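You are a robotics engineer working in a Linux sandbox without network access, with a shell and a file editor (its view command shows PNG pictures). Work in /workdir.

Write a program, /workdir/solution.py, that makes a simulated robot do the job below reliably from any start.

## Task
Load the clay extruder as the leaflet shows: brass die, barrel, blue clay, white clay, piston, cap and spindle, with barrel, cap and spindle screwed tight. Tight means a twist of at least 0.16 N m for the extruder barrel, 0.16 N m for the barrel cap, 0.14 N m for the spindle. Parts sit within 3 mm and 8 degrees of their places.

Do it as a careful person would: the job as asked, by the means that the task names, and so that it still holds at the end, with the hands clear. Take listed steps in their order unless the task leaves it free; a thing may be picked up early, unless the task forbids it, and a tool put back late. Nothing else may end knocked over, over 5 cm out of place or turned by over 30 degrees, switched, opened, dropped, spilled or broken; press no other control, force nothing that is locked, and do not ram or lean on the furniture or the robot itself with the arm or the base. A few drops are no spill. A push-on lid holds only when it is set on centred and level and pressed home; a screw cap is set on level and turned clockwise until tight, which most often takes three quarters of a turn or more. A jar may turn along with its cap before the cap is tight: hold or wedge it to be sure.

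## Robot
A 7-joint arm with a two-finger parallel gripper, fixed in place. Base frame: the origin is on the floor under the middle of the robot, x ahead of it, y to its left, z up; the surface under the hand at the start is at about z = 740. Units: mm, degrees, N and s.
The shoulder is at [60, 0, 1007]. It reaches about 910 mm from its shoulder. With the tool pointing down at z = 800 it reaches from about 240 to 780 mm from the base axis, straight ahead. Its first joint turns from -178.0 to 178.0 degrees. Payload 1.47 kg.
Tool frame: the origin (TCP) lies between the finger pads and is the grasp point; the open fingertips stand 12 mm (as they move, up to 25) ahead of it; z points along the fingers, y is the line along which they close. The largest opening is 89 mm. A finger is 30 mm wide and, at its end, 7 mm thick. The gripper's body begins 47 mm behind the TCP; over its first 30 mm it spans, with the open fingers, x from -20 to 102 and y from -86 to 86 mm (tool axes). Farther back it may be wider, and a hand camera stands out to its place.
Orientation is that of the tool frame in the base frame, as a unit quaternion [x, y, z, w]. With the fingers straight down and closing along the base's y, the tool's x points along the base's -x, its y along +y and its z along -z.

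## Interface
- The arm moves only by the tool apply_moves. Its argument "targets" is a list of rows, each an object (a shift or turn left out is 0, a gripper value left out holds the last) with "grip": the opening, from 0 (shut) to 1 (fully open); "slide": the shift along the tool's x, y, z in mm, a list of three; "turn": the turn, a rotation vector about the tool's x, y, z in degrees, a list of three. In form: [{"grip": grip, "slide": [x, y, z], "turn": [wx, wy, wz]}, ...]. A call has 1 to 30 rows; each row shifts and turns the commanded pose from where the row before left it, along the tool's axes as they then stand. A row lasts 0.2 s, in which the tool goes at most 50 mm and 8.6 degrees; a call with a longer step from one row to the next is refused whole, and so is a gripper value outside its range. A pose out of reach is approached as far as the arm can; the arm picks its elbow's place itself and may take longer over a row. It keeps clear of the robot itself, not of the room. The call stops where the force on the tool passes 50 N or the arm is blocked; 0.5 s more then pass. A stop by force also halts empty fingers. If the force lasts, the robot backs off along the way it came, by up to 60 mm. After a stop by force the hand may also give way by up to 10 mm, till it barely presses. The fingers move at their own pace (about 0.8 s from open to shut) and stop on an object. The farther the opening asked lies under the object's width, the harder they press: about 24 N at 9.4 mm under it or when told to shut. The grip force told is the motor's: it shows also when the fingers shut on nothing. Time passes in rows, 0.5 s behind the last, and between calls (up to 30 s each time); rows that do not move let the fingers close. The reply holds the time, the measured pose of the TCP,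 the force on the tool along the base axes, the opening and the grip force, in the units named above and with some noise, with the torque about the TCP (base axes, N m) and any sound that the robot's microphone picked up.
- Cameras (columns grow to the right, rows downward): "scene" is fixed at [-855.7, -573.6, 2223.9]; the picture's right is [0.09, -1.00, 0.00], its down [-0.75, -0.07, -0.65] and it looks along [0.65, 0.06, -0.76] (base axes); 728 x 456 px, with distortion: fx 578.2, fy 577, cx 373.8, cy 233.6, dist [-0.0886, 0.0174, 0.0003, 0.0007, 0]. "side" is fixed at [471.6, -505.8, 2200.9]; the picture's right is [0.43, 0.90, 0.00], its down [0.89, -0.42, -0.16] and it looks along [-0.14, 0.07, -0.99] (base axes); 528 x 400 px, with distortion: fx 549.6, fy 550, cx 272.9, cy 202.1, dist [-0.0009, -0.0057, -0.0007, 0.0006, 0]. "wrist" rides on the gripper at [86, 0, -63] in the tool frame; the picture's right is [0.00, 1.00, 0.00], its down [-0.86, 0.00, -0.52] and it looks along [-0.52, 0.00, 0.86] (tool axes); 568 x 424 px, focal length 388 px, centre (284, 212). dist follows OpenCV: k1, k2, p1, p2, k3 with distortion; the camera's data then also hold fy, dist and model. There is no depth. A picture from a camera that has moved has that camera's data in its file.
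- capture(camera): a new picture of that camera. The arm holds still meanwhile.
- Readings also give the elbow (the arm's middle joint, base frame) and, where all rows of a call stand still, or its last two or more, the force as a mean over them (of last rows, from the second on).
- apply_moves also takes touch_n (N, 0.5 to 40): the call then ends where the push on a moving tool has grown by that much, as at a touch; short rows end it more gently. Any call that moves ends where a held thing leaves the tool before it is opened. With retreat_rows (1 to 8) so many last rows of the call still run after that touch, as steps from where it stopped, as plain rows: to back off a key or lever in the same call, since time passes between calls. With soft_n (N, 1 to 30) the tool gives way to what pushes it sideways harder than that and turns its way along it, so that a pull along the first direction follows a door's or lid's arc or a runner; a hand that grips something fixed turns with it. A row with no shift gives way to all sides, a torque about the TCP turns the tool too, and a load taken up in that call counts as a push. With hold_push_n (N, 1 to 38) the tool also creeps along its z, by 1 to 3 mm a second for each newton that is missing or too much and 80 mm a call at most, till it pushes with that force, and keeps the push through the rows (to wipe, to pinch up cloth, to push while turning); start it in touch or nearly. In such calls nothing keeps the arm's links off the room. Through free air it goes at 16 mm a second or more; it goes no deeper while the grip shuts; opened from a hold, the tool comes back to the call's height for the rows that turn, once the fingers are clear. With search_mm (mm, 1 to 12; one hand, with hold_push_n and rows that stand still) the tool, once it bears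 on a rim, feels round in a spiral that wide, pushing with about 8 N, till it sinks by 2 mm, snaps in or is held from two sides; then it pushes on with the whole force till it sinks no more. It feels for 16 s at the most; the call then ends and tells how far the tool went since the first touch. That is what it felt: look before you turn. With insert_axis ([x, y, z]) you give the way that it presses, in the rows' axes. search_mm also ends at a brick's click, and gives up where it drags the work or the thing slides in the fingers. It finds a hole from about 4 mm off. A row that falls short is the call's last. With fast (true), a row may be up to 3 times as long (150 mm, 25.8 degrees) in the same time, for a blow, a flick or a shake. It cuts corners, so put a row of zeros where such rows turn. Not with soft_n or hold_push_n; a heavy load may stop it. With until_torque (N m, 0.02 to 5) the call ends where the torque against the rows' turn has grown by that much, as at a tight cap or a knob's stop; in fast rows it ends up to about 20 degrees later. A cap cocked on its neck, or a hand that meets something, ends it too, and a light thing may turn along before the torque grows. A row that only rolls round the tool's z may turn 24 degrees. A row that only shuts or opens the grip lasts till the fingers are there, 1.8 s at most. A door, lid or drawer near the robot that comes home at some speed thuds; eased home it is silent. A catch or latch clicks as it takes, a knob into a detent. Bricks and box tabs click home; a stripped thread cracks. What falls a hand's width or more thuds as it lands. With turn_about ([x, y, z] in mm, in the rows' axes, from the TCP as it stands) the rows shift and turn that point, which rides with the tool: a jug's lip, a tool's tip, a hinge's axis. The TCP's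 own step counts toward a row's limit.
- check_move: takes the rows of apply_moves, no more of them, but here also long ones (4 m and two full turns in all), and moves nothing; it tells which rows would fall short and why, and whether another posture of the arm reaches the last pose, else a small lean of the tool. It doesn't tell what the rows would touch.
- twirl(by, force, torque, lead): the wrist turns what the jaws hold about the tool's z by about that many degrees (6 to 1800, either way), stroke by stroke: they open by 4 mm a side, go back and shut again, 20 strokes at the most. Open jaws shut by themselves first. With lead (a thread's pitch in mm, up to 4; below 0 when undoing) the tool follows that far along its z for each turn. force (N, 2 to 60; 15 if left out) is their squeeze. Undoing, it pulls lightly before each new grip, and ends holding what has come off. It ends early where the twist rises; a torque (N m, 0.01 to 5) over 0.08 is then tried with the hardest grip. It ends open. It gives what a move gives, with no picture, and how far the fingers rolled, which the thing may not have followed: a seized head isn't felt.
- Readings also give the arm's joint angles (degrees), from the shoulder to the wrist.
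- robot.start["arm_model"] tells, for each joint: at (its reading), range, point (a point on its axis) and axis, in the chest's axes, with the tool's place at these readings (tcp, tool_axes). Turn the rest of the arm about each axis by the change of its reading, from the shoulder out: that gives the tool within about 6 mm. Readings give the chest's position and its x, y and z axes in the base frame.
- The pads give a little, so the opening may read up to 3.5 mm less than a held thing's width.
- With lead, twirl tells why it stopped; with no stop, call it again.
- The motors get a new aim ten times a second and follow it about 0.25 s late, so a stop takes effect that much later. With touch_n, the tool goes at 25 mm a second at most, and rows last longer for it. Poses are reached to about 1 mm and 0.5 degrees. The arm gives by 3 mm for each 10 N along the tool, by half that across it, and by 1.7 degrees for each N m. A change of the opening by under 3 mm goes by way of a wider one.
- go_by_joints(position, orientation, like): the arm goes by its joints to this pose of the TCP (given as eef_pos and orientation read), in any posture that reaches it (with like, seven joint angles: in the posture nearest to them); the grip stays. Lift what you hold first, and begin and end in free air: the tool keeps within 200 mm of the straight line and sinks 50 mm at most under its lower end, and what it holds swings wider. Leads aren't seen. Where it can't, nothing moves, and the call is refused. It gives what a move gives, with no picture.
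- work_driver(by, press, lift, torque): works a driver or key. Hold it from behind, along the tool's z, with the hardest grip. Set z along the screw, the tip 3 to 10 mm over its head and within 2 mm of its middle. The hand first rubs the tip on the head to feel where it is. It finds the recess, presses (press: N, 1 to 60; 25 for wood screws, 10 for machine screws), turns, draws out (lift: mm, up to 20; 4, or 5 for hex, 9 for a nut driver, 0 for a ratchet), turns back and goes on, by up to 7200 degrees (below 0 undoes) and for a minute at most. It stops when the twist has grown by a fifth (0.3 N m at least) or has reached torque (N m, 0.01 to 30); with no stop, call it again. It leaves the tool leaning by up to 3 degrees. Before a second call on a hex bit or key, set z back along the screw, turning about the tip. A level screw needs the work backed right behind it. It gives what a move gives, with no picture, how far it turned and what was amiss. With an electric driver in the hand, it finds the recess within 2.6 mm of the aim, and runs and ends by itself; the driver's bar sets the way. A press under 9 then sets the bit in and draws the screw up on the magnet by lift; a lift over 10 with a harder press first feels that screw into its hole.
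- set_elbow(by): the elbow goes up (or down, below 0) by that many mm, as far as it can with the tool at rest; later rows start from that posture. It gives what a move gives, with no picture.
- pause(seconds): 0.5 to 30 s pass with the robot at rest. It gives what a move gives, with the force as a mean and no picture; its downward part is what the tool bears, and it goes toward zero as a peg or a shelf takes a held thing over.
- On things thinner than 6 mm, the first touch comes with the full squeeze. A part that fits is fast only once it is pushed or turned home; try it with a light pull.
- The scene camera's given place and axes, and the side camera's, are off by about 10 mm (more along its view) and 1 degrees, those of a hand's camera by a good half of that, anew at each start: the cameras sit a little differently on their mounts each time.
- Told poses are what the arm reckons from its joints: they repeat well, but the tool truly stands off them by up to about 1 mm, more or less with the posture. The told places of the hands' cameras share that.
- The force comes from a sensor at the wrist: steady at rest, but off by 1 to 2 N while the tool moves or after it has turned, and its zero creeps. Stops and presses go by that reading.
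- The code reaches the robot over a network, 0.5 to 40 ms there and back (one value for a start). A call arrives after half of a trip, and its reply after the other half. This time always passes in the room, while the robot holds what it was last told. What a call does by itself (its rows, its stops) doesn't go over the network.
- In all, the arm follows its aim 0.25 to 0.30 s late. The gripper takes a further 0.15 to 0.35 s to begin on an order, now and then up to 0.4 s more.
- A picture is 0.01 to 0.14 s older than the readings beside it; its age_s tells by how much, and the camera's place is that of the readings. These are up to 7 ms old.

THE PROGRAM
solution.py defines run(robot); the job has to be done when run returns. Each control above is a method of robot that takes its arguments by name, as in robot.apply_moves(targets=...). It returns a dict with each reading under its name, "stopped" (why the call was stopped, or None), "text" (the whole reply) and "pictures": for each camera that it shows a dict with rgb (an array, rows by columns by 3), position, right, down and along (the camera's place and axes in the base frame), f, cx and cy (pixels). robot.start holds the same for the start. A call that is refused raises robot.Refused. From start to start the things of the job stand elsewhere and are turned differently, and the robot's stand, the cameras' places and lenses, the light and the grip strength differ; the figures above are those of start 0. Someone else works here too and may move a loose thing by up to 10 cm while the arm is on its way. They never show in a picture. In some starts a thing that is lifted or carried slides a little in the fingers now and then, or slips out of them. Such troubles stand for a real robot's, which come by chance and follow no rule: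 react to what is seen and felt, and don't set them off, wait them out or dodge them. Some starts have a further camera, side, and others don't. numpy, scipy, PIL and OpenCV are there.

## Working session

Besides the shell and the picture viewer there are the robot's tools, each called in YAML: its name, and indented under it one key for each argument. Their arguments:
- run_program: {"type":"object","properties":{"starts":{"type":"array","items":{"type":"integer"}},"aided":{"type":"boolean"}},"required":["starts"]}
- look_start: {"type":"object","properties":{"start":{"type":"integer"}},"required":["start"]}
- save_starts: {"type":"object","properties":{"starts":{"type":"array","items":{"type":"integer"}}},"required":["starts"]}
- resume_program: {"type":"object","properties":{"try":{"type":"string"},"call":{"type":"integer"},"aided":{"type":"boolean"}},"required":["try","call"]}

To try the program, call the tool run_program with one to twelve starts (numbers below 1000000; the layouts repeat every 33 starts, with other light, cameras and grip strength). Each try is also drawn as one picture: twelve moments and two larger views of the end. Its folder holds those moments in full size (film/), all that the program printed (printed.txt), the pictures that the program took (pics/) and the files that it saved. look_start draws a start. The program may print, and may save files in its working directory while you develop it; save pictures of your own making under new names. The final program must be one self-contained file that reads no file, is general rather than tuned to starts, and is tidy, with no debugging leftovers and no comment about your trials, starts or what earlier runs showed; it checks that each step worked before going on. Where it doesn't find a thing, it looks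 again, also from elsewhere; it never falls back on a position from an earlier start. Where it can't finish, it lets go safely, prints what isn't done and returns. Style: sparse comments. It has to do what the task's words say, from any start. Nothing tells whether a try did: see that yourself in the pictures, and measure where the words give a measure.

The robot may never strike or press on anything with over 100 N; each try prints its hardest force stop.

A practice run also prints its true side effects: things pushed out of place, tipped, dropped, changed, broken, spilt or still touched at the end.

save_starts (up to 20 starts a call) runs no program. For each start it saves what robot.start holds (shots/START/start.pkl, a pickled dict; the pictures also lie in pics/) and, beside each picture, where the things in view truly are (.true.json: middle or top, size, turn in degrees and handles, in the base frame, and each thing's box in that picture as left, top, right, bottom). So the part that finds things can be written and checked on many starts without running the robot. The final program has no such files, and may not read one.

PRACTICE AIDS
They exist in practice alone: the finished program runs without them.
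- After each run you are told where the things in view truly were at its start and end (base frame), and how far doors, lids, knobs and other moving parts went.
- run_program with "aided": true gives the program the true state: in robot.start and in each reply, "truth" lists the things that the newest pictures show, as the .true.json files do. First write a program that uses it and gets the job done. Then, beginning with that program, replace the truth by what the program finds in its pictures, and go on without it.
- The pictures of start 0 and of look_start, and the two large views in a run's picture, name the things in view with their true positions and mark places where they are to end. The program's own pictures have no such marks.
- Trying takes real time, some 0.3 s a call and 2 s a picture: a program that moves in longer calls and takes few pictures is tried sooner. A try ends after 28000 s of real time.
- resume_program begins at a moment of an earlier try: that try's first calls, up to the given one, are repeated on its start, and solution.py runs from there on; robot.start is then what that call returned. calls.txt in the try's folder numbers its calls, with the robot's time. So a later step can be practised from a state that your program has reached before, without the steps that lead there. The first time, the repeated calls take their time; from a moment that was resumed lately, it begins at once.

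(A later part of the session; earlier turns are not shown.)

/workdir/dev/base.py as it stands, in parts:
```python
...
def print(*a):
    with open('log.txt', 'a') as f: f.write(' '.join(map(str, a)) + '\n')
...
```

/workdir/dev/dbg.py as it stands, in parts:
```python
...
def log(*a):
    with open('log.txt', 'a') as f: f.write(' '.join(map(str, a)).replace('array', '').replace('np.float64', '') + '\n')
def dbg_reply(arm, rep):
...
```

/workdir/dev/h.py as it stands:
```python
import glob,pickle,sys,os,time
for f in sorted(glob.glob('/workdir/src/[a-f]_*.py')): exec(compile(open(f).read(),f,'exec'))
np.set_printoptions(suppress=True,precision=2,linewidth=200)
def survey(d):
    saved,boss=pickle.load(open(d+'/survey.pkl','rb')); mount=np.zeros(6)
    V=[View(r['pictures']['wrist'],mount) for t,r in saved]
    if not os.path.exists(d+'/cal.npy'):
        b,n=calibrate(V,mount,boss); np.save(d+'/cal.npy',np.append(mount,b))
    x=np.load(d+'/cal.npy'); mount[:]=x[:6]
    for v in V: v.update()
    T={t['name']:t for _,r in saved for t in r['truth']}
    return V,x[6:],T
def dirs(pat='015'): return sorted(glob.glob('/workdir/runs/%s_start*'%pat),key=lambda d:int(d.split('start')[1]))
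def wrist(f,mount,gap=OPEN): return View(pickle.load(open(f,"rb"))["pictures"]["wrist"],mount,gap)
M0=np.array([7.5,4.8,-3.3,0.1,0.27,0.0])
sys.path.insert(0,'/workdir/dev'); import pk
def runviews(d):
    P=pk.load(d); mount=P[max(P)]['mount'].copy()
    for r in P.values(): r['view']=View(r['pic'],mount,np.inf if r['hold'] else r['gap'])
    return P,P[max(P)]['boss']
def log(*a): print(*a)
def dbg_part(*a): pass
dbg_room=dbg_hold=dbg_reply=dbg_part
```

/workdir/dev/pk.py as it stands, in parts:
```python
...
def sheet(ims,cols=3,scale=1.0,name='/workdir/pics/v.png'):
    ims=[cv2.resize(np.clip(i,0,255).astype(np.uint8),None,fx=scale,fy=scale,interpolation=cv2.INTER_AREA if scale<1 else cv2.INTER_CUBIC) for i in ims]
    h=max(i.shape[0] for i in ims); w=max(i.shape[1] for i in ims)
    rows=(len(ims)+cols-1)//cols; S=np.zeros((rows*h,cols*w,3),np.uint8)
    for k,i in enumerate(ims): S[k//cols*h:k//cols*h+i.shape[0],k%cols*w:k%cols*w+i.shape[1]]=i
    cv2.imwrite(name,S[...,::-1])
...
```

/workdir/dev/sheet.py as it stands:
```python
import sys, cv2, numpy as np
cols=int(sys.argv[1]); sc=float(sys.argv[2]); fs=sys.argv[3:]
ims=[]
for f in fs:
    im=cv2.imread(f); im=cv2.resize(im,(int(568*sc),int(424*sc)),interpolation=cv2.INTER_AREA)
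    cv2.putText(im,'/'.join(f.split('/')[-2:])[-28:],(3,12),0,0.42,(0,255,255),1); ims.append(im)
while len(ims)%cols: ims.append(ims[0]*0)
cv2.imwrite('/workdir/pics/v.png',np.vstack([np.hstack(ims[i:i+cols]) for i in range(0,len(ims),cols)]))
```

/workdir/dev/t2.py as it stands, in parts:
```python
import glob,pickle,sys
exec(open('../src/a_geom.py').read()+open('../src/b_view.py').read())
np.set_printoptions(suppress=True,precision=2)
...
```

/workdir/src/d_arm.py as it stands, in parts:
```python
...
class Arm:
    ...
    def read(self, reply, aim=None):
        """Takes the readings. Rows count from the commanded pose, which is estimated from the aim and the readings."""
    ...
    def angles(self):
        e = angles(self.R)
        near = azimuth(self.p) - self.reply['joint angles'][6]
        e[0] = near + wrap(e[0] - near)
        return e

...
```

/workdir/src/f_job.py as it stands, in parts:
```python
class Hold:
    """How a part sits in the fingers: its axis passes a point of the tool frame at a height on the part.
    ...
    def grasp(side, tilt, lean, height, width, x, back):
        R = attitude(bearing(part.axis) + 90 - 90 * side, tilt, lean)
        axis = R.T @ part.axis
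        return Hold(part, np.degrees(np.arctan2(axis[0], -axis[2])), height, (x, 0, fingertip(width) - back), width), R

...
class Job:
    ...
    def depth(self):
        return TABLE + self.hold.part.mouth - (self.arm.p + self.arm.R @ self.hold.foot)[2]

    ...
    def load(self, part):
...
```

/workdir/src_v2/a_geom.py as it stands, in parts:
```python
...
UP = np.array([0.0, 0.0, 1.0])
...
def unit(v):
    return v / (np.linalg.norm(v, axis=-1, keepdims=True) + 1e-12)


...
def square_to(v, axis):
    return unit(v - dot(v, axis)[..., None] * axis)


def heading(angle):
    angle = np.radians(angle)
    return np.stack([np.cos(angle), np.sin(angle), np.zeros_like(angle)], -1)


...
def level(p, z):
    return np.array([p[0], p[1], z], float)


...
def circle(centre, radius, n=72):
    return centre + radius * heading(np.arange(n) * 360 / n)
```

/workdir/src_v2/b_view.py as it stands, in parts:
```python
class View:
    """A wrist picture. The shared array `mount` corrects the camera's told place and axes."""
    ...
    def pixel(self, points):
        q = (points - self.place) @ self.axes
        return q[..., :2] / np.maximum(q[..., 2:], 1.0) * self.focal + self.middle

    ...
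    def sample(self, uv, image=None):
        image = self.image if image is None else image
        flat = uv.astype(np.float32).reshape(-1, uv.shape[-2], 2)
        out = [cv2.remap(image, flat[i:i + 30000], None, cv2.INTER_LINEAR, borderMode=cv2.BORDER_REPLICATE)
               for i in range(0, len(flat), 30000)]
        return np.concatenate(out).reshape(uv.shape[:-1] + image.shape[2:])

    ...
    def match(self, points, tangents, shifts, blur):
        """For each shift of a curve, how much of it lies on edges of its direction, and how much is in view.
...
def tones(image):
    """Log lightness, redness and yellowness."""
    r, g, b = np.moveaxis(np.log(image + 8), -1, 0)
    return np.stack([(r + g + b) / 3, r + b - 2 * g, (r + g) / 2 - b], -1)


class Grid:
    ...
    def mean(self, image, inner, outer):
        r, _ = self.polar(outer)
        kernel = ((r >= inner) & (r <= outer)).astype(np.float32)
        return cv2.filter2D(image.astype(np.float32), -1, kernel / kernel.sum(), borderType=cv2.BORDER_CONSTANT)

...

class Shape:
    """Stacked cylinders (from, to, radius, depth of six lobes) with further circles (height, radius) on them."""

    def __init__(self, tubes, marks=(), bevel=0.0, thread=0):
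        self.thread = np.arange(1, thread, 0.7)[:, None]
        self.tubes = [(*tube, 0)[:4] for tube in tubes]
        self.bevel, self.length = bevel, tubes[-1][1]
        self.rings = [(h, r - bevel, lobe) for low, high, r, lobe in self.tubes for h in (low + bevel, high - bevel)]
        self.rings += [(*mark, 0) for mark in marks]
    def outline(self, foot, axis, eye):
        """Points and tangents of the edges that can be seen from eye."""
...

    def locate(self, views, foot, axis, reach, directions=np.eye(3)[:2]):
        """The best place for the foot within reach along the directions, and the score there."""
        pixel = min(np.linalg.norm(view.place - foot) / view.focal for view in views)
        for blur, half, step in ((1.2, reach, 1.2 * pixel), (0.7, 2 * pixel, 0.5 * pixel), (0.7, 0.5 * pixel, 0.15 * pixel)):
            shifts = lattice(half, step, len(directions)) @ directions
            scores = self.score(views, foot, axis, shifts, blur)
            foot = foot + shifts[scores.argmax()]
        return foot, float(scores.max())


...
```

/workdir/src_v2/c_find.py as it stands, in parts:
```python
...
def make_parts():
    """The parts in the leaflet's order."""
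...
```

```bash
cd /workdir && sed -n '/^plan spindle 5.2 \[-90/,$p' runs/020_start3/log.txt | sed -E 's/ j \[[^]]*\]//' | grep -v 'picture' | cut -c1-210 | head -75
```

```text
plan spindle 5.2 [-90.  15. -12.] theta -75 67
confirm spindle 0.29 [ 1.1 -1.7  0. ]
  TRUE spindle [68.0, -547.0, 763.0] tilt 90 yaw -179.0 err [ 0.2 -0.5 -0.2] 0.5
   . #187 t454 [  69.8 -509.6  776. ] [-88.5  14.8 -11.7] F [-0.4 -0.1  0.4] gap 66.8   
   . #188 t456 [  69.9 -509.7  776.2] [-88.5  14.9 -11.8] F [-0.5  0.1  0.3] gap 50.4   
  HOLD spindle [68.0, -547.0, 763.0] tilt 90 mine 89.9 err(tool) [ 0.4 -0.1  0.4] off axis [-168.7  -34.7]
see_offset spindle [ 0.2 -0.   0.1] 0.23
  HOLD spindle [68.0, -547.0, 763.0] tilt 90 mine 89.9 err(tool) [ 0.6 -0.1  0.4] off axis [-168.7  -34.7]
   . #192 t457 [  70.8 -509.5  806.2] [-88.5  14.9 -11.8] F [ 0.  -0.1 -0.8] gap 50.4   
   . #193 t464 [ 223.4 -513.9 1043.2] [-170.8  -74.9    0.3] F [-0.1 -0.4 -0.8] gap 50.4   
see_swing spindle [0.9 0.4 0.  0. ] score 0.19 null 0.18
  HOLD spindle [237.0, -512.0, 1005.0] tilt 0 mine 0.8 err(tool) [0.1 0.1 0.4] off axis [0.3 0.3]
   . #196 t467 [ 222.1 -505.4 1012.4] [-170.9  -74.3    0.3] F [ 0.1 -0.4 -0.6] gap 50.4   
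   . #197 t469 [ 222.  -505.4 1003.3] [-170.9  -74.3    0.3] F [ 0.1 -0.1  0.8] gap 50.4 STOP stopped in row 8: the force on the tool changed by as much as was asked; the commanded pose now lies on the ro  
felt spindle -0.3 [0.1, -0.1, 0.8]
  HOLD spindle [235.0, -504.0, 965.0] tilt 1 mine 0.4 err(tool) [-0.2  0.5  0.6] off axis [-1.7  8.3]
   . #199 t470 [ 222.1 -505.4 1008.2] [-171.4  -73.7   -0.3] F [ 0.3  0.  -0.9] gap 50.4   
   . #200 t471 [ 223.3 -513.9 1008.3] [-171.3  -73.9   -0.2] F [ 0.1  0.1 -0.5] gap 50.4   
  HOLD spindle [236.0, -512.0, 970.0] tilt 1 mine 0.3 err(tool) [-0.1  0.2  0.6] off axis [-0.7  0.3]
   . #202 t473 [ 223.2 -514.  1003.5] [-171.3  -73.9   -0.2] F [-0.2  0.2  0.5] gap 50.4 STOP stopped in row 6: the force on the tool changed by as much as was asked; the commanded pose now lies on the ro  
touch spindle depth -0.1 of 4.0
  HOLD spindle [236.0, -512.0, 965.0] tilt 1 mine 0.3 err(tool) [-0.3  0.1  0.4] off axis [-0.7  0.3]
   . #204 t490 [ 220.4 -515.1  996.1] [-170.2  -74.2   -0.4] F [-0.2  0.6  1.3] gap 49.2 STOP stopped in row 5: it sank and bears again, or is held from two sides; the commanded pose is now the measured o {'the
searched spindle depth 7.2 stopped in row 5: it sank and bears again, or is held from two sides; the commanded pose is now the measured one
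  HOLD spindle [227.0, -514.0, 959.0] tilt 9 mine 0.4 err(tool) [-0.8  0.3  7. ] off axis [-9.7 -1.7]
   . #206 t492 [ 220.4 -515.1  996. ] [-170.2  -74.1   -0.4] F [-0.3  0.2  0.3] gap 65.2  {'heard': 'thud, thud, thud'} 
   . #207 t493 [ 163.8 -525.2 1011.6] [-170.2  -74.1   -0.5] F [ 0.  -0.1 -0.3] gap 65.2  {'heard': 'thud'} 
   . #208 t500 [ 236.6 -511.9 1060.2] [-71.    0.1  -0.1] F [-0.7  0.5 -0.2] gap 69.2   
   . #209 t504 [ 236.9 -512.1  998.6] [-71.   -0.   -0.2] F [-0.2 -0.1  0.4] gap 69.2   
   . #210 t507 [ 236.9 -512.1  998.5] [-71.   -0.   -0.2] F [0.  0.1 0.5] gap 0.0 STOP the jaws are shut, and hold nothing  
twirl 0.0 0 down 0.1 the jaws are shut, and hold nothing
   . #211 t508 [ 236.4 -512.6 1058.7] [-71.   -0.   -0.2] F [-0.2 -0.2 -0.5] gap 0.0   
TROUBLE spindle it does not get tight
   . #212 t512 [ 263.5 -481.5 1052.8] [-130.7   31.     0.3] F [ 0.1  0.  -0.4] gap 88.8   
   . #214 t515 [ 197.2 -504.4 1051.4] [-10.7  31.2   0. ] F [ 0.4  0.3 -0.1] gap 88.8   
   . #216 t518 [ 223.  -474.2 1051.4] [-71.   31.3   0.1] F [ 0.   0.2 -0.3] gap 88.8   
find spindle [(0.13, ([ 216.1, -567.6,  763. ])), (0.11, ([ 288.6, -516.1,  763. ])), (0.06, ([ 210.1, -760.6,  763. ]))]
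   . #218 t524 [ 468.2 -254.1 1112.4] [-32.3  30.7  -0.1] F [-0.2 -0.1 -0.5] gap 88.8   
   . #220 t527 [ 360.8 -376.1 1111.9] [-51.5  31.1  -0.1] F [ 0.  -0.1  0. ] gap 88.8   
   . #222 t528 [ 217.8 -454.6 1111.3] [-70.6  31.1   0.3] F [ 0.2  0.  -0.2] gap 88.8   
   . #224 t530 [  55.1 -480.3 1111.4] [-90.4  30.7   0.1] F [0.  0.2 0.4] gap 88.8   
   . #226 t532 [-104.3 -452.  1111.9] [-110.   31.   -0.] F [-0.3  0.2  0.1] gap 88.8   
   . #228 t534 [-166.1 -555.1 1124.3] [-112.    46.8    0. ] F [0.3 0.2 0.1] gap 88.8   
   . #230 t535 [  -7.9 -595.7 1123.9] [-96.7  47.   -0.4] F [-0.4  0.1  0.1] gap 88.8   
   . #232 t537 [ 175.4 -588.2 1124.7] [-78.9  47.   -0.2] F [-0.7  0.1  0.5] gap 88.8   
   . #234 t538 [ 329.9 -534.8 1124.1] [-63.3  46.9  -0. ] F [-0.2  0.4  0. ] gap 88.8   
   . #236 t540 [ 479.8 -427.9 1124.8] [-45.7  47.   -0.1] F [-0.1 -0.1  0.3] gap 88.8   
   . #238 t542 [ 579.9 -299.6 1124.9] [-29.9  47.   -0. ] F [ 0.1  0.3 -0.4] gap 88.8   
find spindle [(0.23, ([ 612.1, -206.2,  763. ])), (0.14, ([ 247.8, -567.8,  763. ])), (0.13, ([ 229.4, -490.4,  763. ]))]
  TRUE spindle [638.0, -245.0, 757.0] tilt 73 yaw 32.0 err [-4.3  0.4  6. ] -2.6
   . #240 t556 [ 647.2 -302.7  844.5] [119.3  15.1 -12.1] F [-0.2 -0.2  0.8] gap 66.8   
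plan spindle 5.5 [119.  15. -12.] theta -75 67
confirm spindle 0.24 [0. 5. 0.]
  TRUE spindle [638.0, -245.0, 757.0] tilt 73 yaw 32.0 err [-4.3  5.4  6. ] -2.6
   . #242 t560 [ 650.2 -274.1  777. ] [119.4  15.  -12. ] F [ 0.3 -0.1 -0.4] gap 66.8   
   . #243 t563 [ 650.4 -274.4  777.1] [119.4  15.  -12. ] F [ 0.2  0.  -0.1] gap 50.4   
  HOLD spindle [639.0, -244.0, 757.0] tilt 73 mine 90.0 err(tool) [ 7.9 -0.7 -4.5] off axis [402.3 268.3]
see_offset spindle [0.8 0.3 0.2] 0.16
  HOLD spindle [639.0, -244.0, 757.0] tilt 73 mine 90.0 err(tool) [ 8.7 -0.7 -4.3] off axis [402.3 268.3]
   . #247 t564 [ 650.5 -273.7  806.6] [119.4  15.  -12. ] F [ 0.2  0.2 -1.2] gap 50.0   
   . #248 t571 [ 377.5 -348.3  996.9] [-19.8 -28.2  -6.5] F [0.7 0.1 0.1] gap 50.0   
   . #249 t577 [ 222.  -515.1 1043.3] [-171.   -75.1    0.3] F [ 0.2 -0.3 -0.9] gap 50.0   
see_swing spindle [29.9 -0.5  0.1  0.7] score 0.15 null 0.13
  HOLD spindle [243.0, -511.0, 1011.0] tilt 18 mine 30.0 err(tool) [-0.7 -0.9 10.1] off axis [6.3 1.3]
   . #252 t586 [ 196.7 -376.2 1048.1] [  5.3 -47.3   0.1] F [ 0.2  0.3 -0.7] gap 50.0   
   . #253 t587 [ 246.2 -509.4 1049.8] [ 19.1 -45.   -0.1] F [ 0.2 -0.1 -0.1] gap 50.0   
see_swing spindle [27.3  1.5 -0.4  0.1] score 0.14 null 0.10
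  HOLD spindle [244.0, -510.0, 1010.0] tilt 13 mine 2.7 err(tool) [1.5 0.2 9.1] off axis [7.3 2.3]
   . #256 t591 [ 249.1 -517.1 1020.2] [ 19.  -47.4   0.2] F [-0.1 -0.1 -0.4] gap 50.0   
   . #257 t594 [ 249.3 -517.2 1002.1] [ 19.  -47.4   0.2] F [ 0.1  0.1 -0.7] gap 50.0   
felt spindle -9.7 [0.1, 0.1, -0.7]
  HOLD spindle [246.0, -519.0, 963.0] tilt 10 mine 0.3 err(tool) [ 1.7 -0.8  9.7] off axis [ 9.3 -6.7]
   . #259 t595 [ 250.2 -516.8 1006.7] [ 19.  -47.9  -0.2] F [ 0.2  0.2 -1.1] gap 50.0   
   . #260 t596 [ 246.2 -508.5 1016. ] [ 19.1 -47.7  -0.1] F [ 0.  -0.4 -0.8] gap 50.0   
  HOLD spindle [243.0, -510.0, 977.0] tilt 10 mine 0.1 err(tool) [ 1.5 -0.3 10. ] off axis [6.3 2.3]
```

View /workdir/runs/020_start3/film.png

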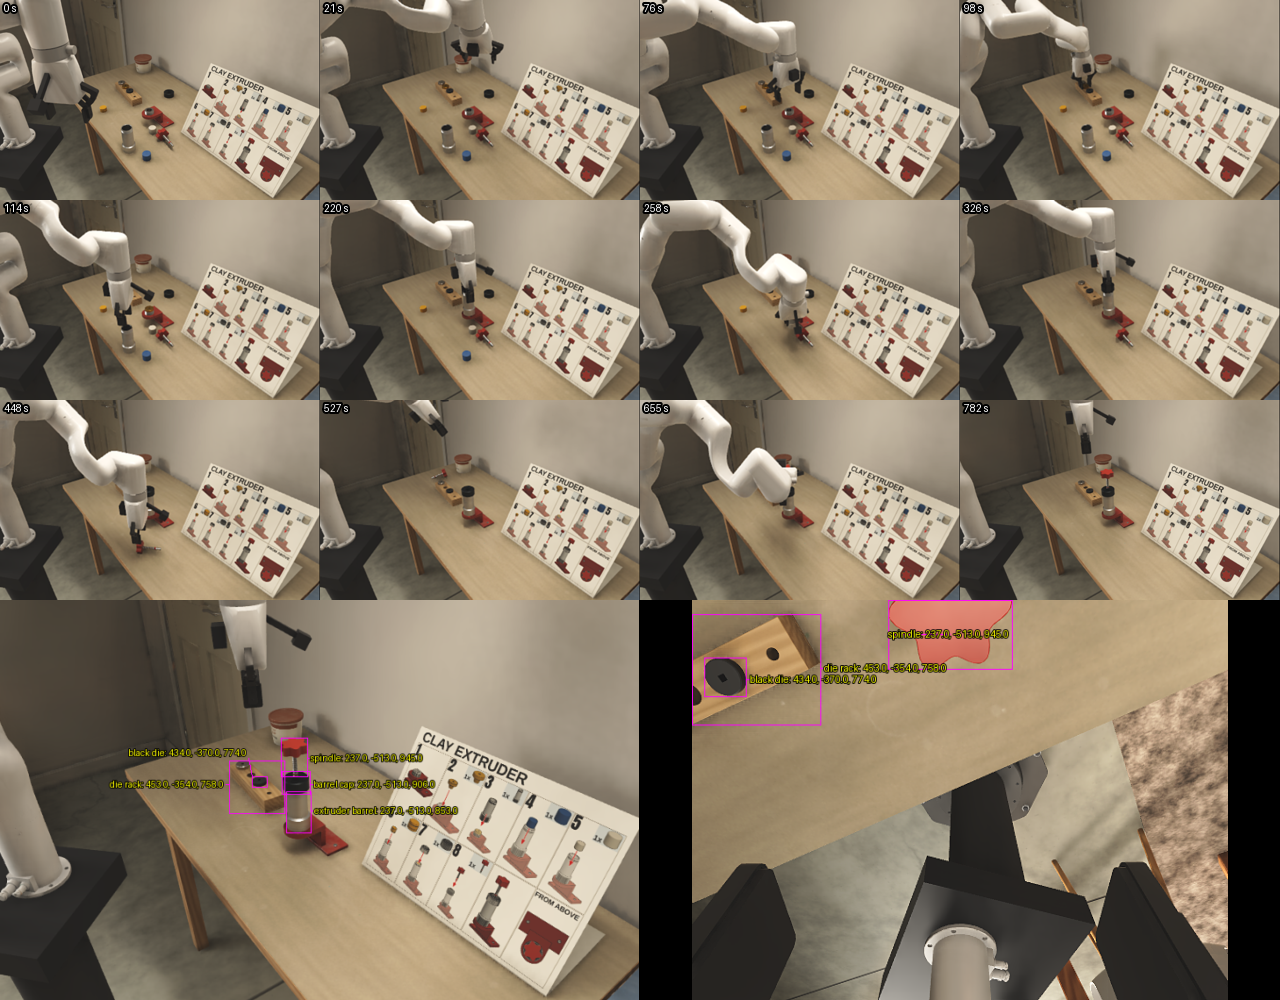

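```bash
cd /workdir && for r in 020_start3 020_start21 020_start1; do echo $r; grep -B1 -E '^see_swing' runs/$r/log.txt | grep picture | awk '{printf $4" "}'; echo; done; ls runs/020_start3/pics | tail -30 | tr '\n' ' '
```

```text
020_start3
50 67 68 74 
020_start21
46 47 50 51 
020_start1
51 52 53 54 57 58 
293_wrist.json 293_wrist.png 295_wrist.json 295_wrist.png 303_wrist.json 303_wrist.png 306_wrist.json 306_wrist.png 308_wrist.json 308_wrist.png 310_wrist.json 310_wrist.png 313_wrist.json 313_wrist.png 314_wrist.json 314_wrist.png 315_wrist.json 315_wrist.png 318_wrist.json 318_wrist.png 319_wrist.json 319_wrist.png 323_wrist.json 323_wrist.png 326_wrist.json 326_wrist.png 328_wrist.json 328_wrist.png 341_wrist.json 341_wrist.png 
```

```bash
cd /workdir && ls runs/020_start3/pics/*.png | xargs -n1 basename | cut -c1-3 | tr '\n' ' '; echo; grep -n capture runs/020_start3/calls.txt | cut -d: -f2 | awk '{printf $1" "}'; echo; ls runs/020_start21/pics/*.png | xargs -n1 basename | cut -c1-3 | tr '\n' ' '; echo; sed -n '/^plan spindle/,$p' runs/020_start21/log.txt | grep -E 'HOLD|see_|felt|touch|search' | cut -c1-150
```

```text
000 000 000 003 006 008 011 013 016 018 021 023 025 027 030 032 034 036 039 041 043 046 050 052 055 059 060 061 065 066 068 070 075 078 081 082 083 087 088 091 095 097 104 106 109 110 111 115 116 118 120 125 127 130 131 132 136 137 139 141 144 148 150 154 155 156 159 160 162 164 168 171 174 175 176 179 180 183 187 189 191 198 200 203 204 205 213 216 217 218 221 222 225 228 231 233 242 244 246 248 251 253 255 257 259 261 263 265 267 269 272 275 276 277 281 282 286 287 290 293 295 303 306 308 310 313 314 315 318 319 323 326 328 341 
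3 5 7 9 11 13 15 17 19 21 23 25 27 29 31 33 35 37 39 42 44 46 49 50 51 54 55 57 59 63 65 68 69 70 73 74 77 80 82 87 89 92 93 94 97 98 100 102 106 108 111 112 113 116 117 119 121 123 127 129 132 133 134 137 138 140 142 146 148 151 152 153 156 157 160 163 165 167 172 174 177 178 179 186 189 190 191 194 195 198 201 203 205 213 215 217 219 221 223 225 227 229 231 233 235 237 239 241 244 245 246 250 251 254 255 258 261 263 271 273 275 277 280 281 282 285 286 289 292 294 305 
000 000 000 004 007 009 012 014 017 019 021 024 026 028 031 033 035 037 040 043 047 049 052 056 057 058 061 062 065 067 072 075 078 079 080 084 085 088 093 095 098 105 107 110 111 112 116 117 119 121 125 128 131 132 133 136 137 139 142 146 148 152 153 154 157 158 162 164 169 171 174 175 176 179 180 184 187 189 200 202 205 206 207 212 213 216 219 221 224 227 228 231 234 236 239 247 250 251 252 256 257 259 260 263 266 268 270 282 
  HOLD spindle [267.0, 558.0, 763.0] tilt 90 mine 89.9 err(tool) [-0.6 -0.3 -0.5] off axis [-245.6  108.1]
see_offset spindle [-1.7 -0.9 -1.7] 0.25
  HOLD spindle [267.0, 558.0, 763.0] tilt 90 mine 89.9 err(tool) [-2.3 -0.3 -2.2] off axis [-245.6  108.1]
see_swing spindle [-0.6  5.  -3.8 -0.1] score 0.30 null 0.12
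  HOLD spindle [510.0, 450.0, 998.0] tilt 2 mine 0.5 err(tool) [-5.8  0.7  2.9] off axis [-2.6  0.1]
felt spindle 2.9 [0.0, 0.2, 0.4]
  HOLD spindle [511.0, 460.0, 965.0] tilt 1 mine 0.3 err(tool) [-3.9  0.4  4. ] off axis [-1.6 10.1]
  HOLD spindle [501.0, 454.0, 965.0] tilt 4 mine 0.4 err(tool) [-11.4   1.1   5.1] off axis [-11.6   4.1]
touch spindle depth 0.8 of 4.0
  HOLD spindle [501.0, 455.0, 960.0] tilt 4 mine 0.4 err(tool) [-11.3   0.2   5.4] off axis [-11.6   5.1]
   . #194 t476 [ 500.9  454.9 1009.8] [155.3 -46.1  -0.4] F [ 2.3 -0.4  6.4] gap 50.8 j [ 53  27  10  85 -53  74 -75]  {'the tool went since the first
searched spindle depth 1.6 None
  HOLD spindle [499.0, 455.0, 959.0] tilt 8 mine 0.6 err(tool) [-12.5   1.1   6.6] off axis [-13.6   5.1]
see_swing spindle [-4.3 12.6  4.2 -0.6] score 0.20 null 0.09
  HOLD spindle [500.0, 455.0, 998.0] tilt 8 mine 3.7 err(tool) [-4.2  1.   1.2] off axis [-12.6   5.1]
felt spindle 2.6 [0.3, 0.3, 0.5]
  HOLD spindle [513.0, 459.0, 966.0] tilt 4 mine 0.2 err(tool) [-1.9  0.4  3.7] off axis [0.4 9.1]
  HOLD spindle [509.0, 451.0, 971.0] tilt 4 mine 0.3 err(tool) [-2.   0.8  3.1] off axis [-3.6  1.1]
touch spindle depth -0.1 of 4.0
  HOLD spindle [509.0, 451.0, 965.0] tilt 4 mine 0.3 err(tool) [-2.4  0.9  2.7] off axis [-3.6  1.1]
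   . #208 t504 [ 508.4  451.6 1018.1] [155.2 -49.5  -0.4] F [ 0.9 -1.5  6.7] gap 50.8 j [ 53  27  10  84 -56  75 -74]  {'the tool went since the first
searched spindle depth 0.6 None
  HOLD spindle [510.0, 450.0, 965.0] tilt 3 mine 0.5 err(tool) [-1.2  1.1  2.4] off axis [-2.6  0.1]
  HOLD spindle [325.0, 486.0, 755.0] tilt 75 mine 90.1 err(tool) [ 1.4  0.3 -9.7] off axis [-187.6   36.1]
see_offset spindle [-0.6 -0.6 -0.6] 0.15
  HOLD spindle [325.0, 486.0, 755.0] tilt 75 mine 90.1 err(tool) [  0.9   0.3 -10.3] off axis [-187.6   36.1]
see_swing spindle [18.3  7.8 -1.4  0.5] score 0.33 null 0.15
  HOLD spindle [526.0, 444.0, 999.0] tilt 18 mine 18.4 err(tool) [ 1.9  0.3 -1.4] off axis [13.4 -5.9]
see_swing spindle [18.1  7.9 -2.3  0.7] score 0.35 null 0.15
  HOLD spindle [515.0, 449.0, 1004.0] tilt 0 mine 0.4 err(tool) [ 1.3  0.1 -1. ] off axis [ 2.4 -0.9]
felt spindle 1.1 [-0.1, 0.0, 0.4]
  HOLD spindle [516.0, 458.0, 965.0] tilt 0 mine 0.3 err(tool) [ 1.4 -0.2 -0.7] off axis [3.4 8.1]
  HOLD spindle [515.0, 449.0, 971.0] tilt 0 mine 0.3 err(tool) [ 2.4 -0.2 -0.2] off axis [ 2.4 -0.9]
touch spindle depth 0.1 of 4.0
  HOLD spindle [515.0, 449.0, 965.0] tilt 0 mine 0.2 err(tool) [ 2.   0.  -0.9] off axis [ 2.4 -0.9]
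   . #238 t556 [ 505.8  450.8 1012.3] [165.1 -27.2   0.2] F [1.3 1.6 0.4] gap 50.8 j [ 38  24  20  84 -37  68 -97] STOP stopped in row 5: it sank and 
searched spindle depth 4.7 stopped in row 5: it sank and bears again, or is held from two sides; the commanded pose is now the measured one
  HOLD spindle [513.0, 449.0, 961.0] tilt 0 mine 0.4 err(tool) [ 2.2 -0.3 -0.4] off axis [ 0.4 -0.9]
```

```bash
cd /workdir && python3 dev/sheet.py 3 0.85 runs/020_start3/pics/{216,221,225}_wrist.png runs/020_start21/pics/{212,219,221}_wrist.png
```

```text
(no output)
```

View /workdir/pics/v.png

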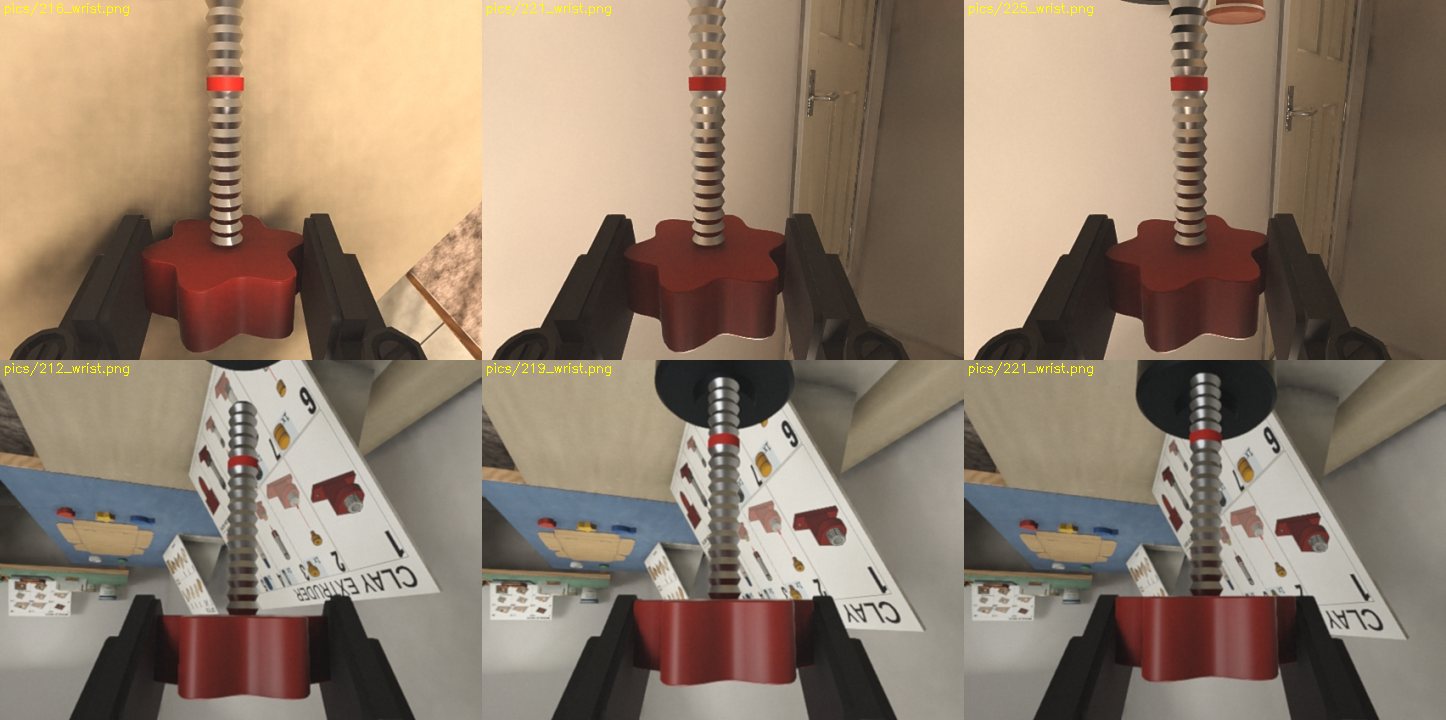

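```bash
cd /workdir
cat > dev/t17.py <<'EOF'
exec(open('/workdir/dev/h.py').read())
def spindle_pics(pats):
    out=[]
    for pat in pats:
      for d in sorted(glob.glob('/workdir/runs/'+pat)):
        P,b=runviews(os.path.basename(d)); first=None
        for n,r in P.items():
            if not r['hold'] or r['hold'][0]!='spindle': first=None; continue
            t=[t for t in r['truth'] or [] if t['name']=='spindle']
            r['t']=t[0] if t else None; r['id']='%s:%d'%(os.path.basename(d),n)
            if first is None: first=r
            r['first']=first; out.append(r)
    return out
def draw(view,pts,scale=2,box=None,col=(0,255,0)):
    im=cv2.resize(np.clip(view.image,0,255).astype(np.uint8),None,fx=scale,fy=scale,interpolation=cv2.INTER_CUBIC)
    for u,v in view.pixel(pts):
        cv2.circle(im,(int(round((u+.5)*scale-.5)),int(round((v+.5)*scale-.5))),1,col,-1)
    return im if box is None else im[box[1]*scale:box[3]*scale,box[0]*scale:box[2]*scale]
if __name__=='__main__':
    S=spindle_pics(['018_*','020_*']); sp=make_parts()[-1]; ims=[]
    pickle.dump([{k:v for k,v in r.items() if k not in('view','first')}|{'first':r['first']['id'],'mount':r['view'].mount} for r in S],open('/workdir/dev/sp.pkl','wb'))
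    for r in S:
        if r['first'] is r:
            h=Hold(sp,*r['hold'][1:]); print(r['id'],'theta %.0f'%h.tilt,r['gap'],angles(r['R']).round(),r['t'] and (r['t']['centre'],r['t']['tilt']))
            if r['id'] in ('018_start0:44','020_start21:45','020_start3:49','020_start2:44') or len(ims)<0: pass
            pts,_=sp.shape.outline(r['p']+r['R']@h.foot,r['R']@h.axis,r['view'].place)
            ims.append((r['id'],draw(r['view'],pts,2,(140,0,400,424))))
    pk.sheet([i for n,i in ims if n.split(':')[0] in('020_start21','020_start2')][:3],3,1.0)
EOF
python3 dev/t17.py
```

```text
018_start0:45 theta -60 50.9 [-132.   30.   -0.] ([361.0, -171.0, 763.0], 90)
018_start1:49 theta 90 9.2 [ 36.  -0. -15.] ([630.0, 367.0, 763.0], 90)
018_start1:51 theta -45 50.8 [-29.  45.  -0.] ([658.0, -9.0, 763.0], 90)
020_start1:46 theta 90 9.2 [ 35.   0. -15.] ([630.0, 368.0, 763.0], 90)
020_start1:48 theta -45 50.8 [33. 45.  0.] ([663.0, -4.0, 763.0], 90)
020_start1:50 theta -45 50.8 [-60.  45.   0.] ([671.0, -29.0, 763.0], 90)
020_start1:56 theta -45 51.3 [-57.  45.  -0.] ([679.0, -40.0, 755.0], 75)
020_start14:51 theta -105 50.9 [ 49. -15.   0.] ([346.0, 117.0, 763.0], 90)
020_start14:53 theta -75 50.4 [  6.  15. -12.] ([607.0, 58.0, 763.0], 90)
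020_start2:47 theta -75 50.3 [ 50.  15. -12.] ([307.0, -489.0, 763.0], 90)
020_start21:45 theta -45 50.8 [-14.  45.  -0.] ([267.0, 558.0, 763.0], 90)
020_start21:49 theta -45 50.8 [118.  45.   0.] ([325.0, 486.0, 755.0], 75)
020_start3:47 theta -90 50.8 [-140.    0.   -0.] ([122.0, -604.0, 762.0], 90)
020_start3:49 theta -75 50.4 [-89.  15. -12.] ([68.0, -547.0, 763.0], 90)
020_start3:66 theta -75 50.4 [119.  15. -12.] ([639.0, -244.0, 757.0], 73)
020_start3:73 theta -75 50.4 [114.  15. -12.] ([120.0, -404.0, 763.0], 90)
```

View /workdir/pics/v.png

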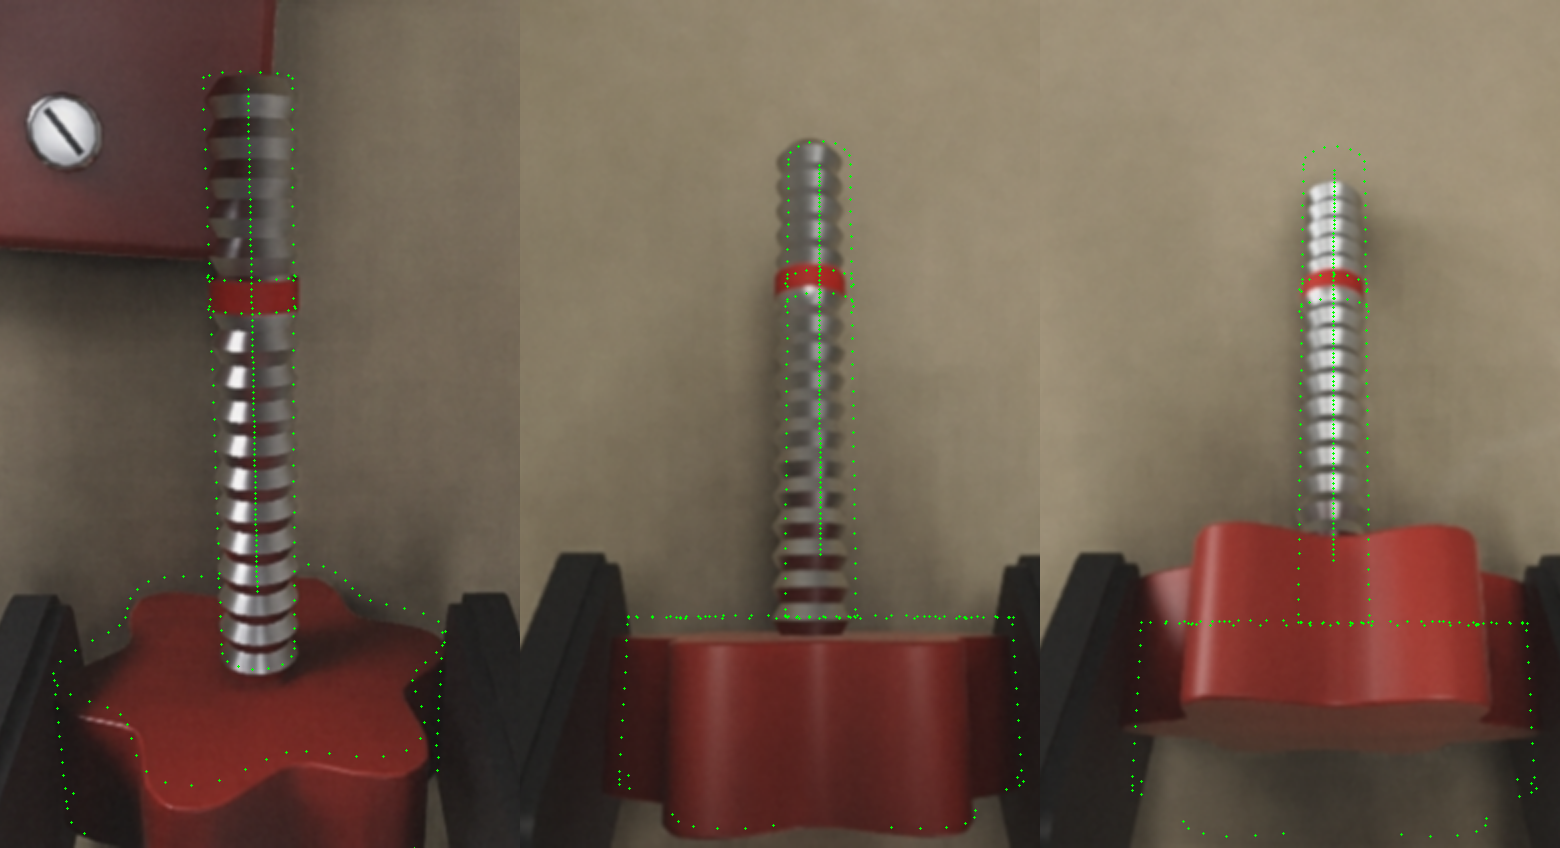

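```bash
cd /workdir && python3 - <<'EOF'
f='src/b_view.py'; s=open(f).read()
a,b=s.index('class Shape:'),s.index('    def locate(self')
s=s[:a]+'''def section(radius, lobe, count):
    """Points and tangents round a circle with six lobes of that depth."""
    phi = np.linspace(0, 2 * np.pi, count, endpoint=False)
    out, r = heading(np.degrees(phi)), (radius + lobe * np.cos(6 * phi))[:, None]
    return r * out, unit(r * np.cross(UP, out) - 6 * lobe * np.sin(6 * phi)[:, None] * out)


class Shape:
    """Stacked cylinders (from, to, radius, depth of six lobes) with further circles (height, radius) on them."""

    def __init__(self, tubes, marks=(), bevel=0.0, thread=0):
        self.tubes = [(*tube, 0)[:4] for tube in tubes]
        self.bevel, self.length = bevel, tubes[-1][1]
        self.rings = [(h, r - bevel, lobe) for low, high, r, lobe in self.tubes for h in (low + bevel, high - bevel)]
        self.rings += [(*mark, 0) for mark in marks]
        circles = [(h, *section(r, lobe, int(2.5 * r + 12 * lobe) + 4)) for h, r, lobe in self.rings]
        self.points = np.vstack([points + h * UP for h, points, _ in circles])
        self.tangents = np.vstack([tangents for _, _, tangents in circles])
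        self.walls = [section(r, lobe, 240) for _, _, r, lobe in self.tubes]
        self.thread = np.arange(1, thread, 0.7)[:, None] * UP

    def outline(self, foot, axis, eye, tips=None):
        """Points and tangents of the edges that can be seen from eye. A lobe points along tips, by default level."""
        tips = square_to(np.cross(axis, UP) + [1e-6, 0, 0] if tips is None else tips, axis)
        frame = np.array([tips, np.cross(axis, tips), axis])
        eye, lines = frame @ (eye - foot), []
        for (low, high, _, _), (points, tangents) in zip(self.tubes, self.walls):
            facing = np.cross(eye - points, tangents)[:, 2] > 0
            heights = np.arange(low + 1 + self.bevel, high - self.bevel, 2.0)[:, None] * UP
            lines += [heights + point for point in ((points + np.roll(points, 1, 0)) / 2)[facing != np.roll(facing, 1)]]
        points = np.vstack([self.points] + lines)
        tangents = np.vstack([self.tangents, np.tile(UP, (len(points) - len(self.points), 1))])
        x, y, h = np.moveaxis(points[:, None] + unit(eye - points)[:, None] * np.geomspace(1, 120, 24)[:, None], -1, 0)
        r, wave, skin = np.hypot(x, y), np.cos(6 * np.arctan2(y, x)), self.bevel + 0.1
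        hidden = np.any([(h > low + skin) & (h < high - skin) & (r < radius + lobe * wave - skin)
                         for low, high, radius, lobe in self.tubes], (0, 2))
        return foot + np.vstack([points[~hidden], self.thread]) @ frame, np.vstack([tangents[~hidden], 0 * self.thread]) @ frame

    def score(self, views, foot, axis, shifts=np.zeros((1, 3)), blur=0.7, tips=None):
        hits, seen, least = 0, 0, 0
        for view in views:
            points, tangents = self.outline(foot, axis, view.place, tips)
            hit, count = view.match(points, tangents, shifts, blur)
            hits, seen, least = hits + hit, seen + count, max(least, 0.8 * len(points))
        return hits / np.maximum(seen, least)

'''+s[b:]
open(f,'w').write(s)
EOF
cat > dev/sp.py <<'EOF'
exec(open('/workdir/dev/h.py').read())
S=pickle.load(open('/workdir/dev/sp.pkl','rb')); ID={r['id']:r for r in S}
for r in S: r['view']=View(r['pic'],r['mount'],np.inf); r['first']=ID[r['first']]
def draw(view,pts,scale=2,box=None,col=(0,255,0)):
    im=cv2.resize(np.clip(view.image,0,255).astype(np.uint8),None,fx=scale,fy=scale,interpolation=cv2.INTER_CUBIC)
    for u,v in view.pixel(pts):
        cv2.circle(im,(int(round((u+.5)*scale-.5)),int(round((v+.5)*scale-.5))),1,col,-1)
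    return im if box is None else im[box[1]*scale:box[3]*scale,box[0]*scale:box[2]*scale]
EOF
cat > dev/t18.py <<'EOF'
exec(open('/workdir/dev/sp.py').read())
sp=make_parts()[-1]
refs=[r for r in S if r['first'] is r and r['t']['tilt']==90 and r['gap']>40]
def shape(x):
    return Shape([(0,x[0],x[1]),(x[0],x[2],x[3],x[4])],[(x[5],x[7]),(x[6],x[7])],x[8],60)
def pose(r,d):
    h=Hold(sp,*r['hold'][1:]); axis=unit(level(r['R']@h.axis,0)); side=np.cross(axis,UP)
    foot=level(r['p']+r['R']@h.foot,762.9)
    axis2=unit(axis+side*np.radians(d[3]))
    return foot+78*axis+d[0]*axis+d[1]*side+d[2]*UP-78*axis2,axis2
x=np.array([69.5,4.7,88,22.5,3,20.5,24,5.1,0.3]); D=[np.zeros(4) for r in refs]
def sc(sh,r,d,blur): return sh.score([r['view']],*pose(r,d),blur=blur)[0]-0.004*d[2]**2
for it,blur in enumerate((2.0,2.0,1.2,1.2,0.7,0.7)):
    sh=shape(x)
    for i,r in enumerate(refs):
        D[i]=minimize(lambda d:-sc(sh,r,d,blur),D[i],method='Nelder-Mead',options=dict(initial_simplex=np.vstack([D[i],D[i]+np.eye(4)*.6*blur]),xatol=.03,fatol=1e-4,maxfev=150)).x
    res=minimize(lambda y:-np.mean([sc(s,r,d,blur) for s in [shape(y)] for r,d in zip(refs,D)]),x,method='Nelder-Mead',options=dict(initial_simplex=np.vstack([x,x+np.eye(9)*.35*blur]),maxfev=260)); x=res.x
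    print(blur,x,'%.3f'%-res.fun,flush=True)
for r,d in zip(refs,D): print(r['id'],d,'%.2f'%sc(shape(x),r,d,.7))
pickle.dump((x,D),open('/workdir/dev/fit.pkl','wb'))
pk.sheet([draw(r['view'],shape(x).outline(*pose(r,d),r['view'].place)[0],2,(150,0,410,424)) for r,d in zip(refs,D) if r['id'] in('020_start2:47','020_start21:45','018_start0:45')],3)
EOF
python3 dev/t18.py
```

```text
2.0 [69.56  4.92 88.08 22.39  3.13 21.27 24.73  3.1   0.34] 0.415
2.0 [69.54  4.98 88.12 22.43  3.13 21.34 24.77  3.16  0.34] 0.418
1.2 [69.53  4.98 88.11 22.43  3.15 21.36 24.79  3.14  0.34] 0.327
1.2 [69.53  4.98 88.11 22.43  3.15 21.36 24.79  3.14  0.34] 0.327
0.7 [69.53  4.98 88.11 22.43  3.15 21.36 24.79  3.14  0.34] 0.314
0.7 [69.53  4.98 88.11 22.43  3.15 21.36 24.79  3.14  0.34] 0.314
018_start0:45 [-1.5  -0.26  0.09  0.16] 0.36
018_start1:51 [ 0.5   0.22 -1.05 -0.32] 0.34
020_start1:48 [ 0.21 -0.65 -0.45  0.34] 0.33
020_start1:50 [-0.39 -0.27 -0.31  0.25] 0.33
020_start14:51 [-0.95 -0.69 -0.41  0.48] 0.27
020_start14:53 [ 0.95 -0.51  0.49  0.28] 0.27
020_start2:47 [ 0.23 -0.04  0.96 -1.18] 0.28
020_start21:45 [ 0.61  1.3   1.48 -0.21] 0.34
020_start3:47 [-0.91 -0.07  1.15 -1.55] 0.30
020_start3:49 [-0.28  0.35  0.94  0.02] 0.32
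020_start3:73 [ 0.62  1.08  0.92 -0.28] 0.33
```

View /workdir/pics/v.png

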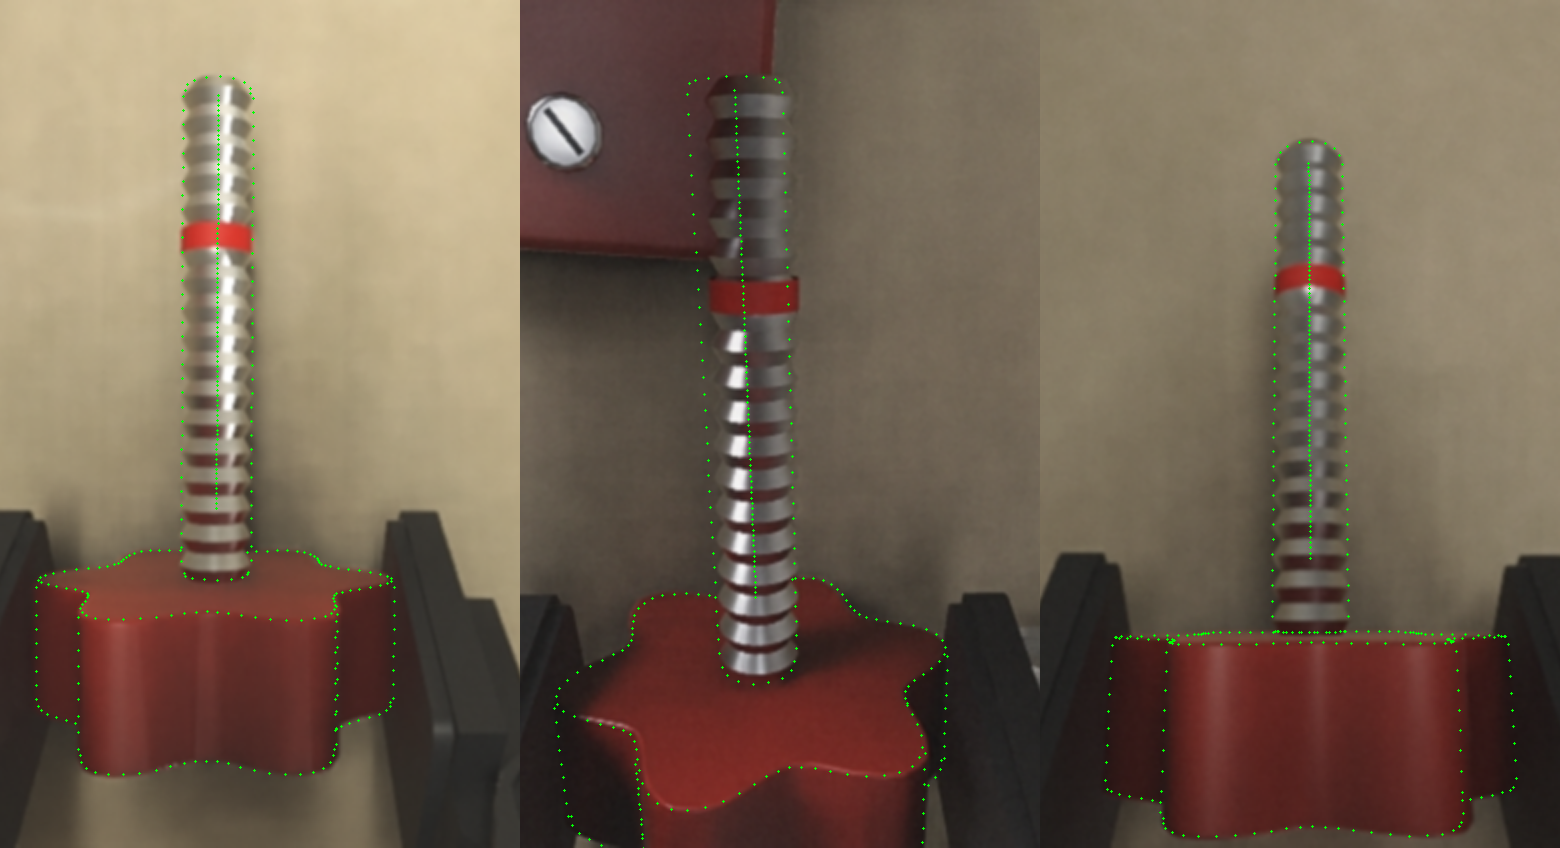

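```bash
cd /workdir && cat > dev/t19.py <<'EOF'
exec(open('/workdir/dev/t18.py').read().split('x=np.array')[0])
x,D=pickle.load(open('/workdir/dev/fit.pkl','rb'))
H=np.arange(-2,70,0.2); prof=[]
for r,d in zip(refs,D):
    d=d*[1,1,1,0]; foot,axis=pose(r,d); v=r['view']
    front=square_to(v.place-foot,axis); side=np.cross(axis,front)
    ph=np.radians(np.arange(-50,51,10))[:,None]; out=np.cos(ph)*front+np.sin(ph)*side
    row=[]
    for rad in (5.0,3.9):
        hit,seen=v.match(foot+rad*out+35*axis,np.cross(axis,out),(H-35)[:,None]*axis,0.7); row.append(hit/np.maximum(seen,1))
    red=tones(v.sample(v.pixel(foot+5.1*out+H[:,None,None]*axis)))[...,1].mean(1)
    w=(H>12)&(H<32); on=H[w][red[w]>(red[w].max()+np.median(red[w]))/2]
    print(r['id'],'ring %.1f %.1f'%(on.min(),on.max()))
    prof.append(row)
prof=np.mean(prof,0)
for row in prof:
    print([ (round(H[i],1),round(float(row[i]),2)) for i in range(2,len(H)-2) if row[i]==row[i-2:i+3].max() and row[i]>.2])
EOF
python3 dev/t19.py | sed 's/np.float64//g'
```

```text
018_start0:45 ring 20.2 23.6
018_start1:51 ring 20.4 23.4
020_start1:48 ring 20.2 23.4
020_start1:50 ring 20.6 23.6
020_start14:51 ring 19.6 23.0
020_start14:53 ring 20.0 23.2
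020_start2:47 ring 20.4 23.6
020_start21:45 ring 19.8 23.0
020_start3:47 ring 20.6 23.8
020_start3:49 ring 20.6 23.8
020_start3:73 ring 20.4 23.6
[((20.2), 0.38), ((23.6), 0.38), ((39.6), 0.21), ((43.6), 0.24), ((47.8), 0.29), ((51.8), 0.33), ((55.8), 0.35), ((59.8), 0.4), ((63.8), 0.43), ((67.8), 0.42), ((69.4), 0.34)]
[((20.0), 0.35), ((23.6), 0.21), ((41.6), 0.22), ((45.6), 0.27), ((49.6), 0.32), ((53.6), 0.36), ((57.6), 0.39), ((60.0), 0.23), ((61.6), 0.42), ((64.0), 0.26), ((65.6), 0.44), ((68.0), 0.27)]
```

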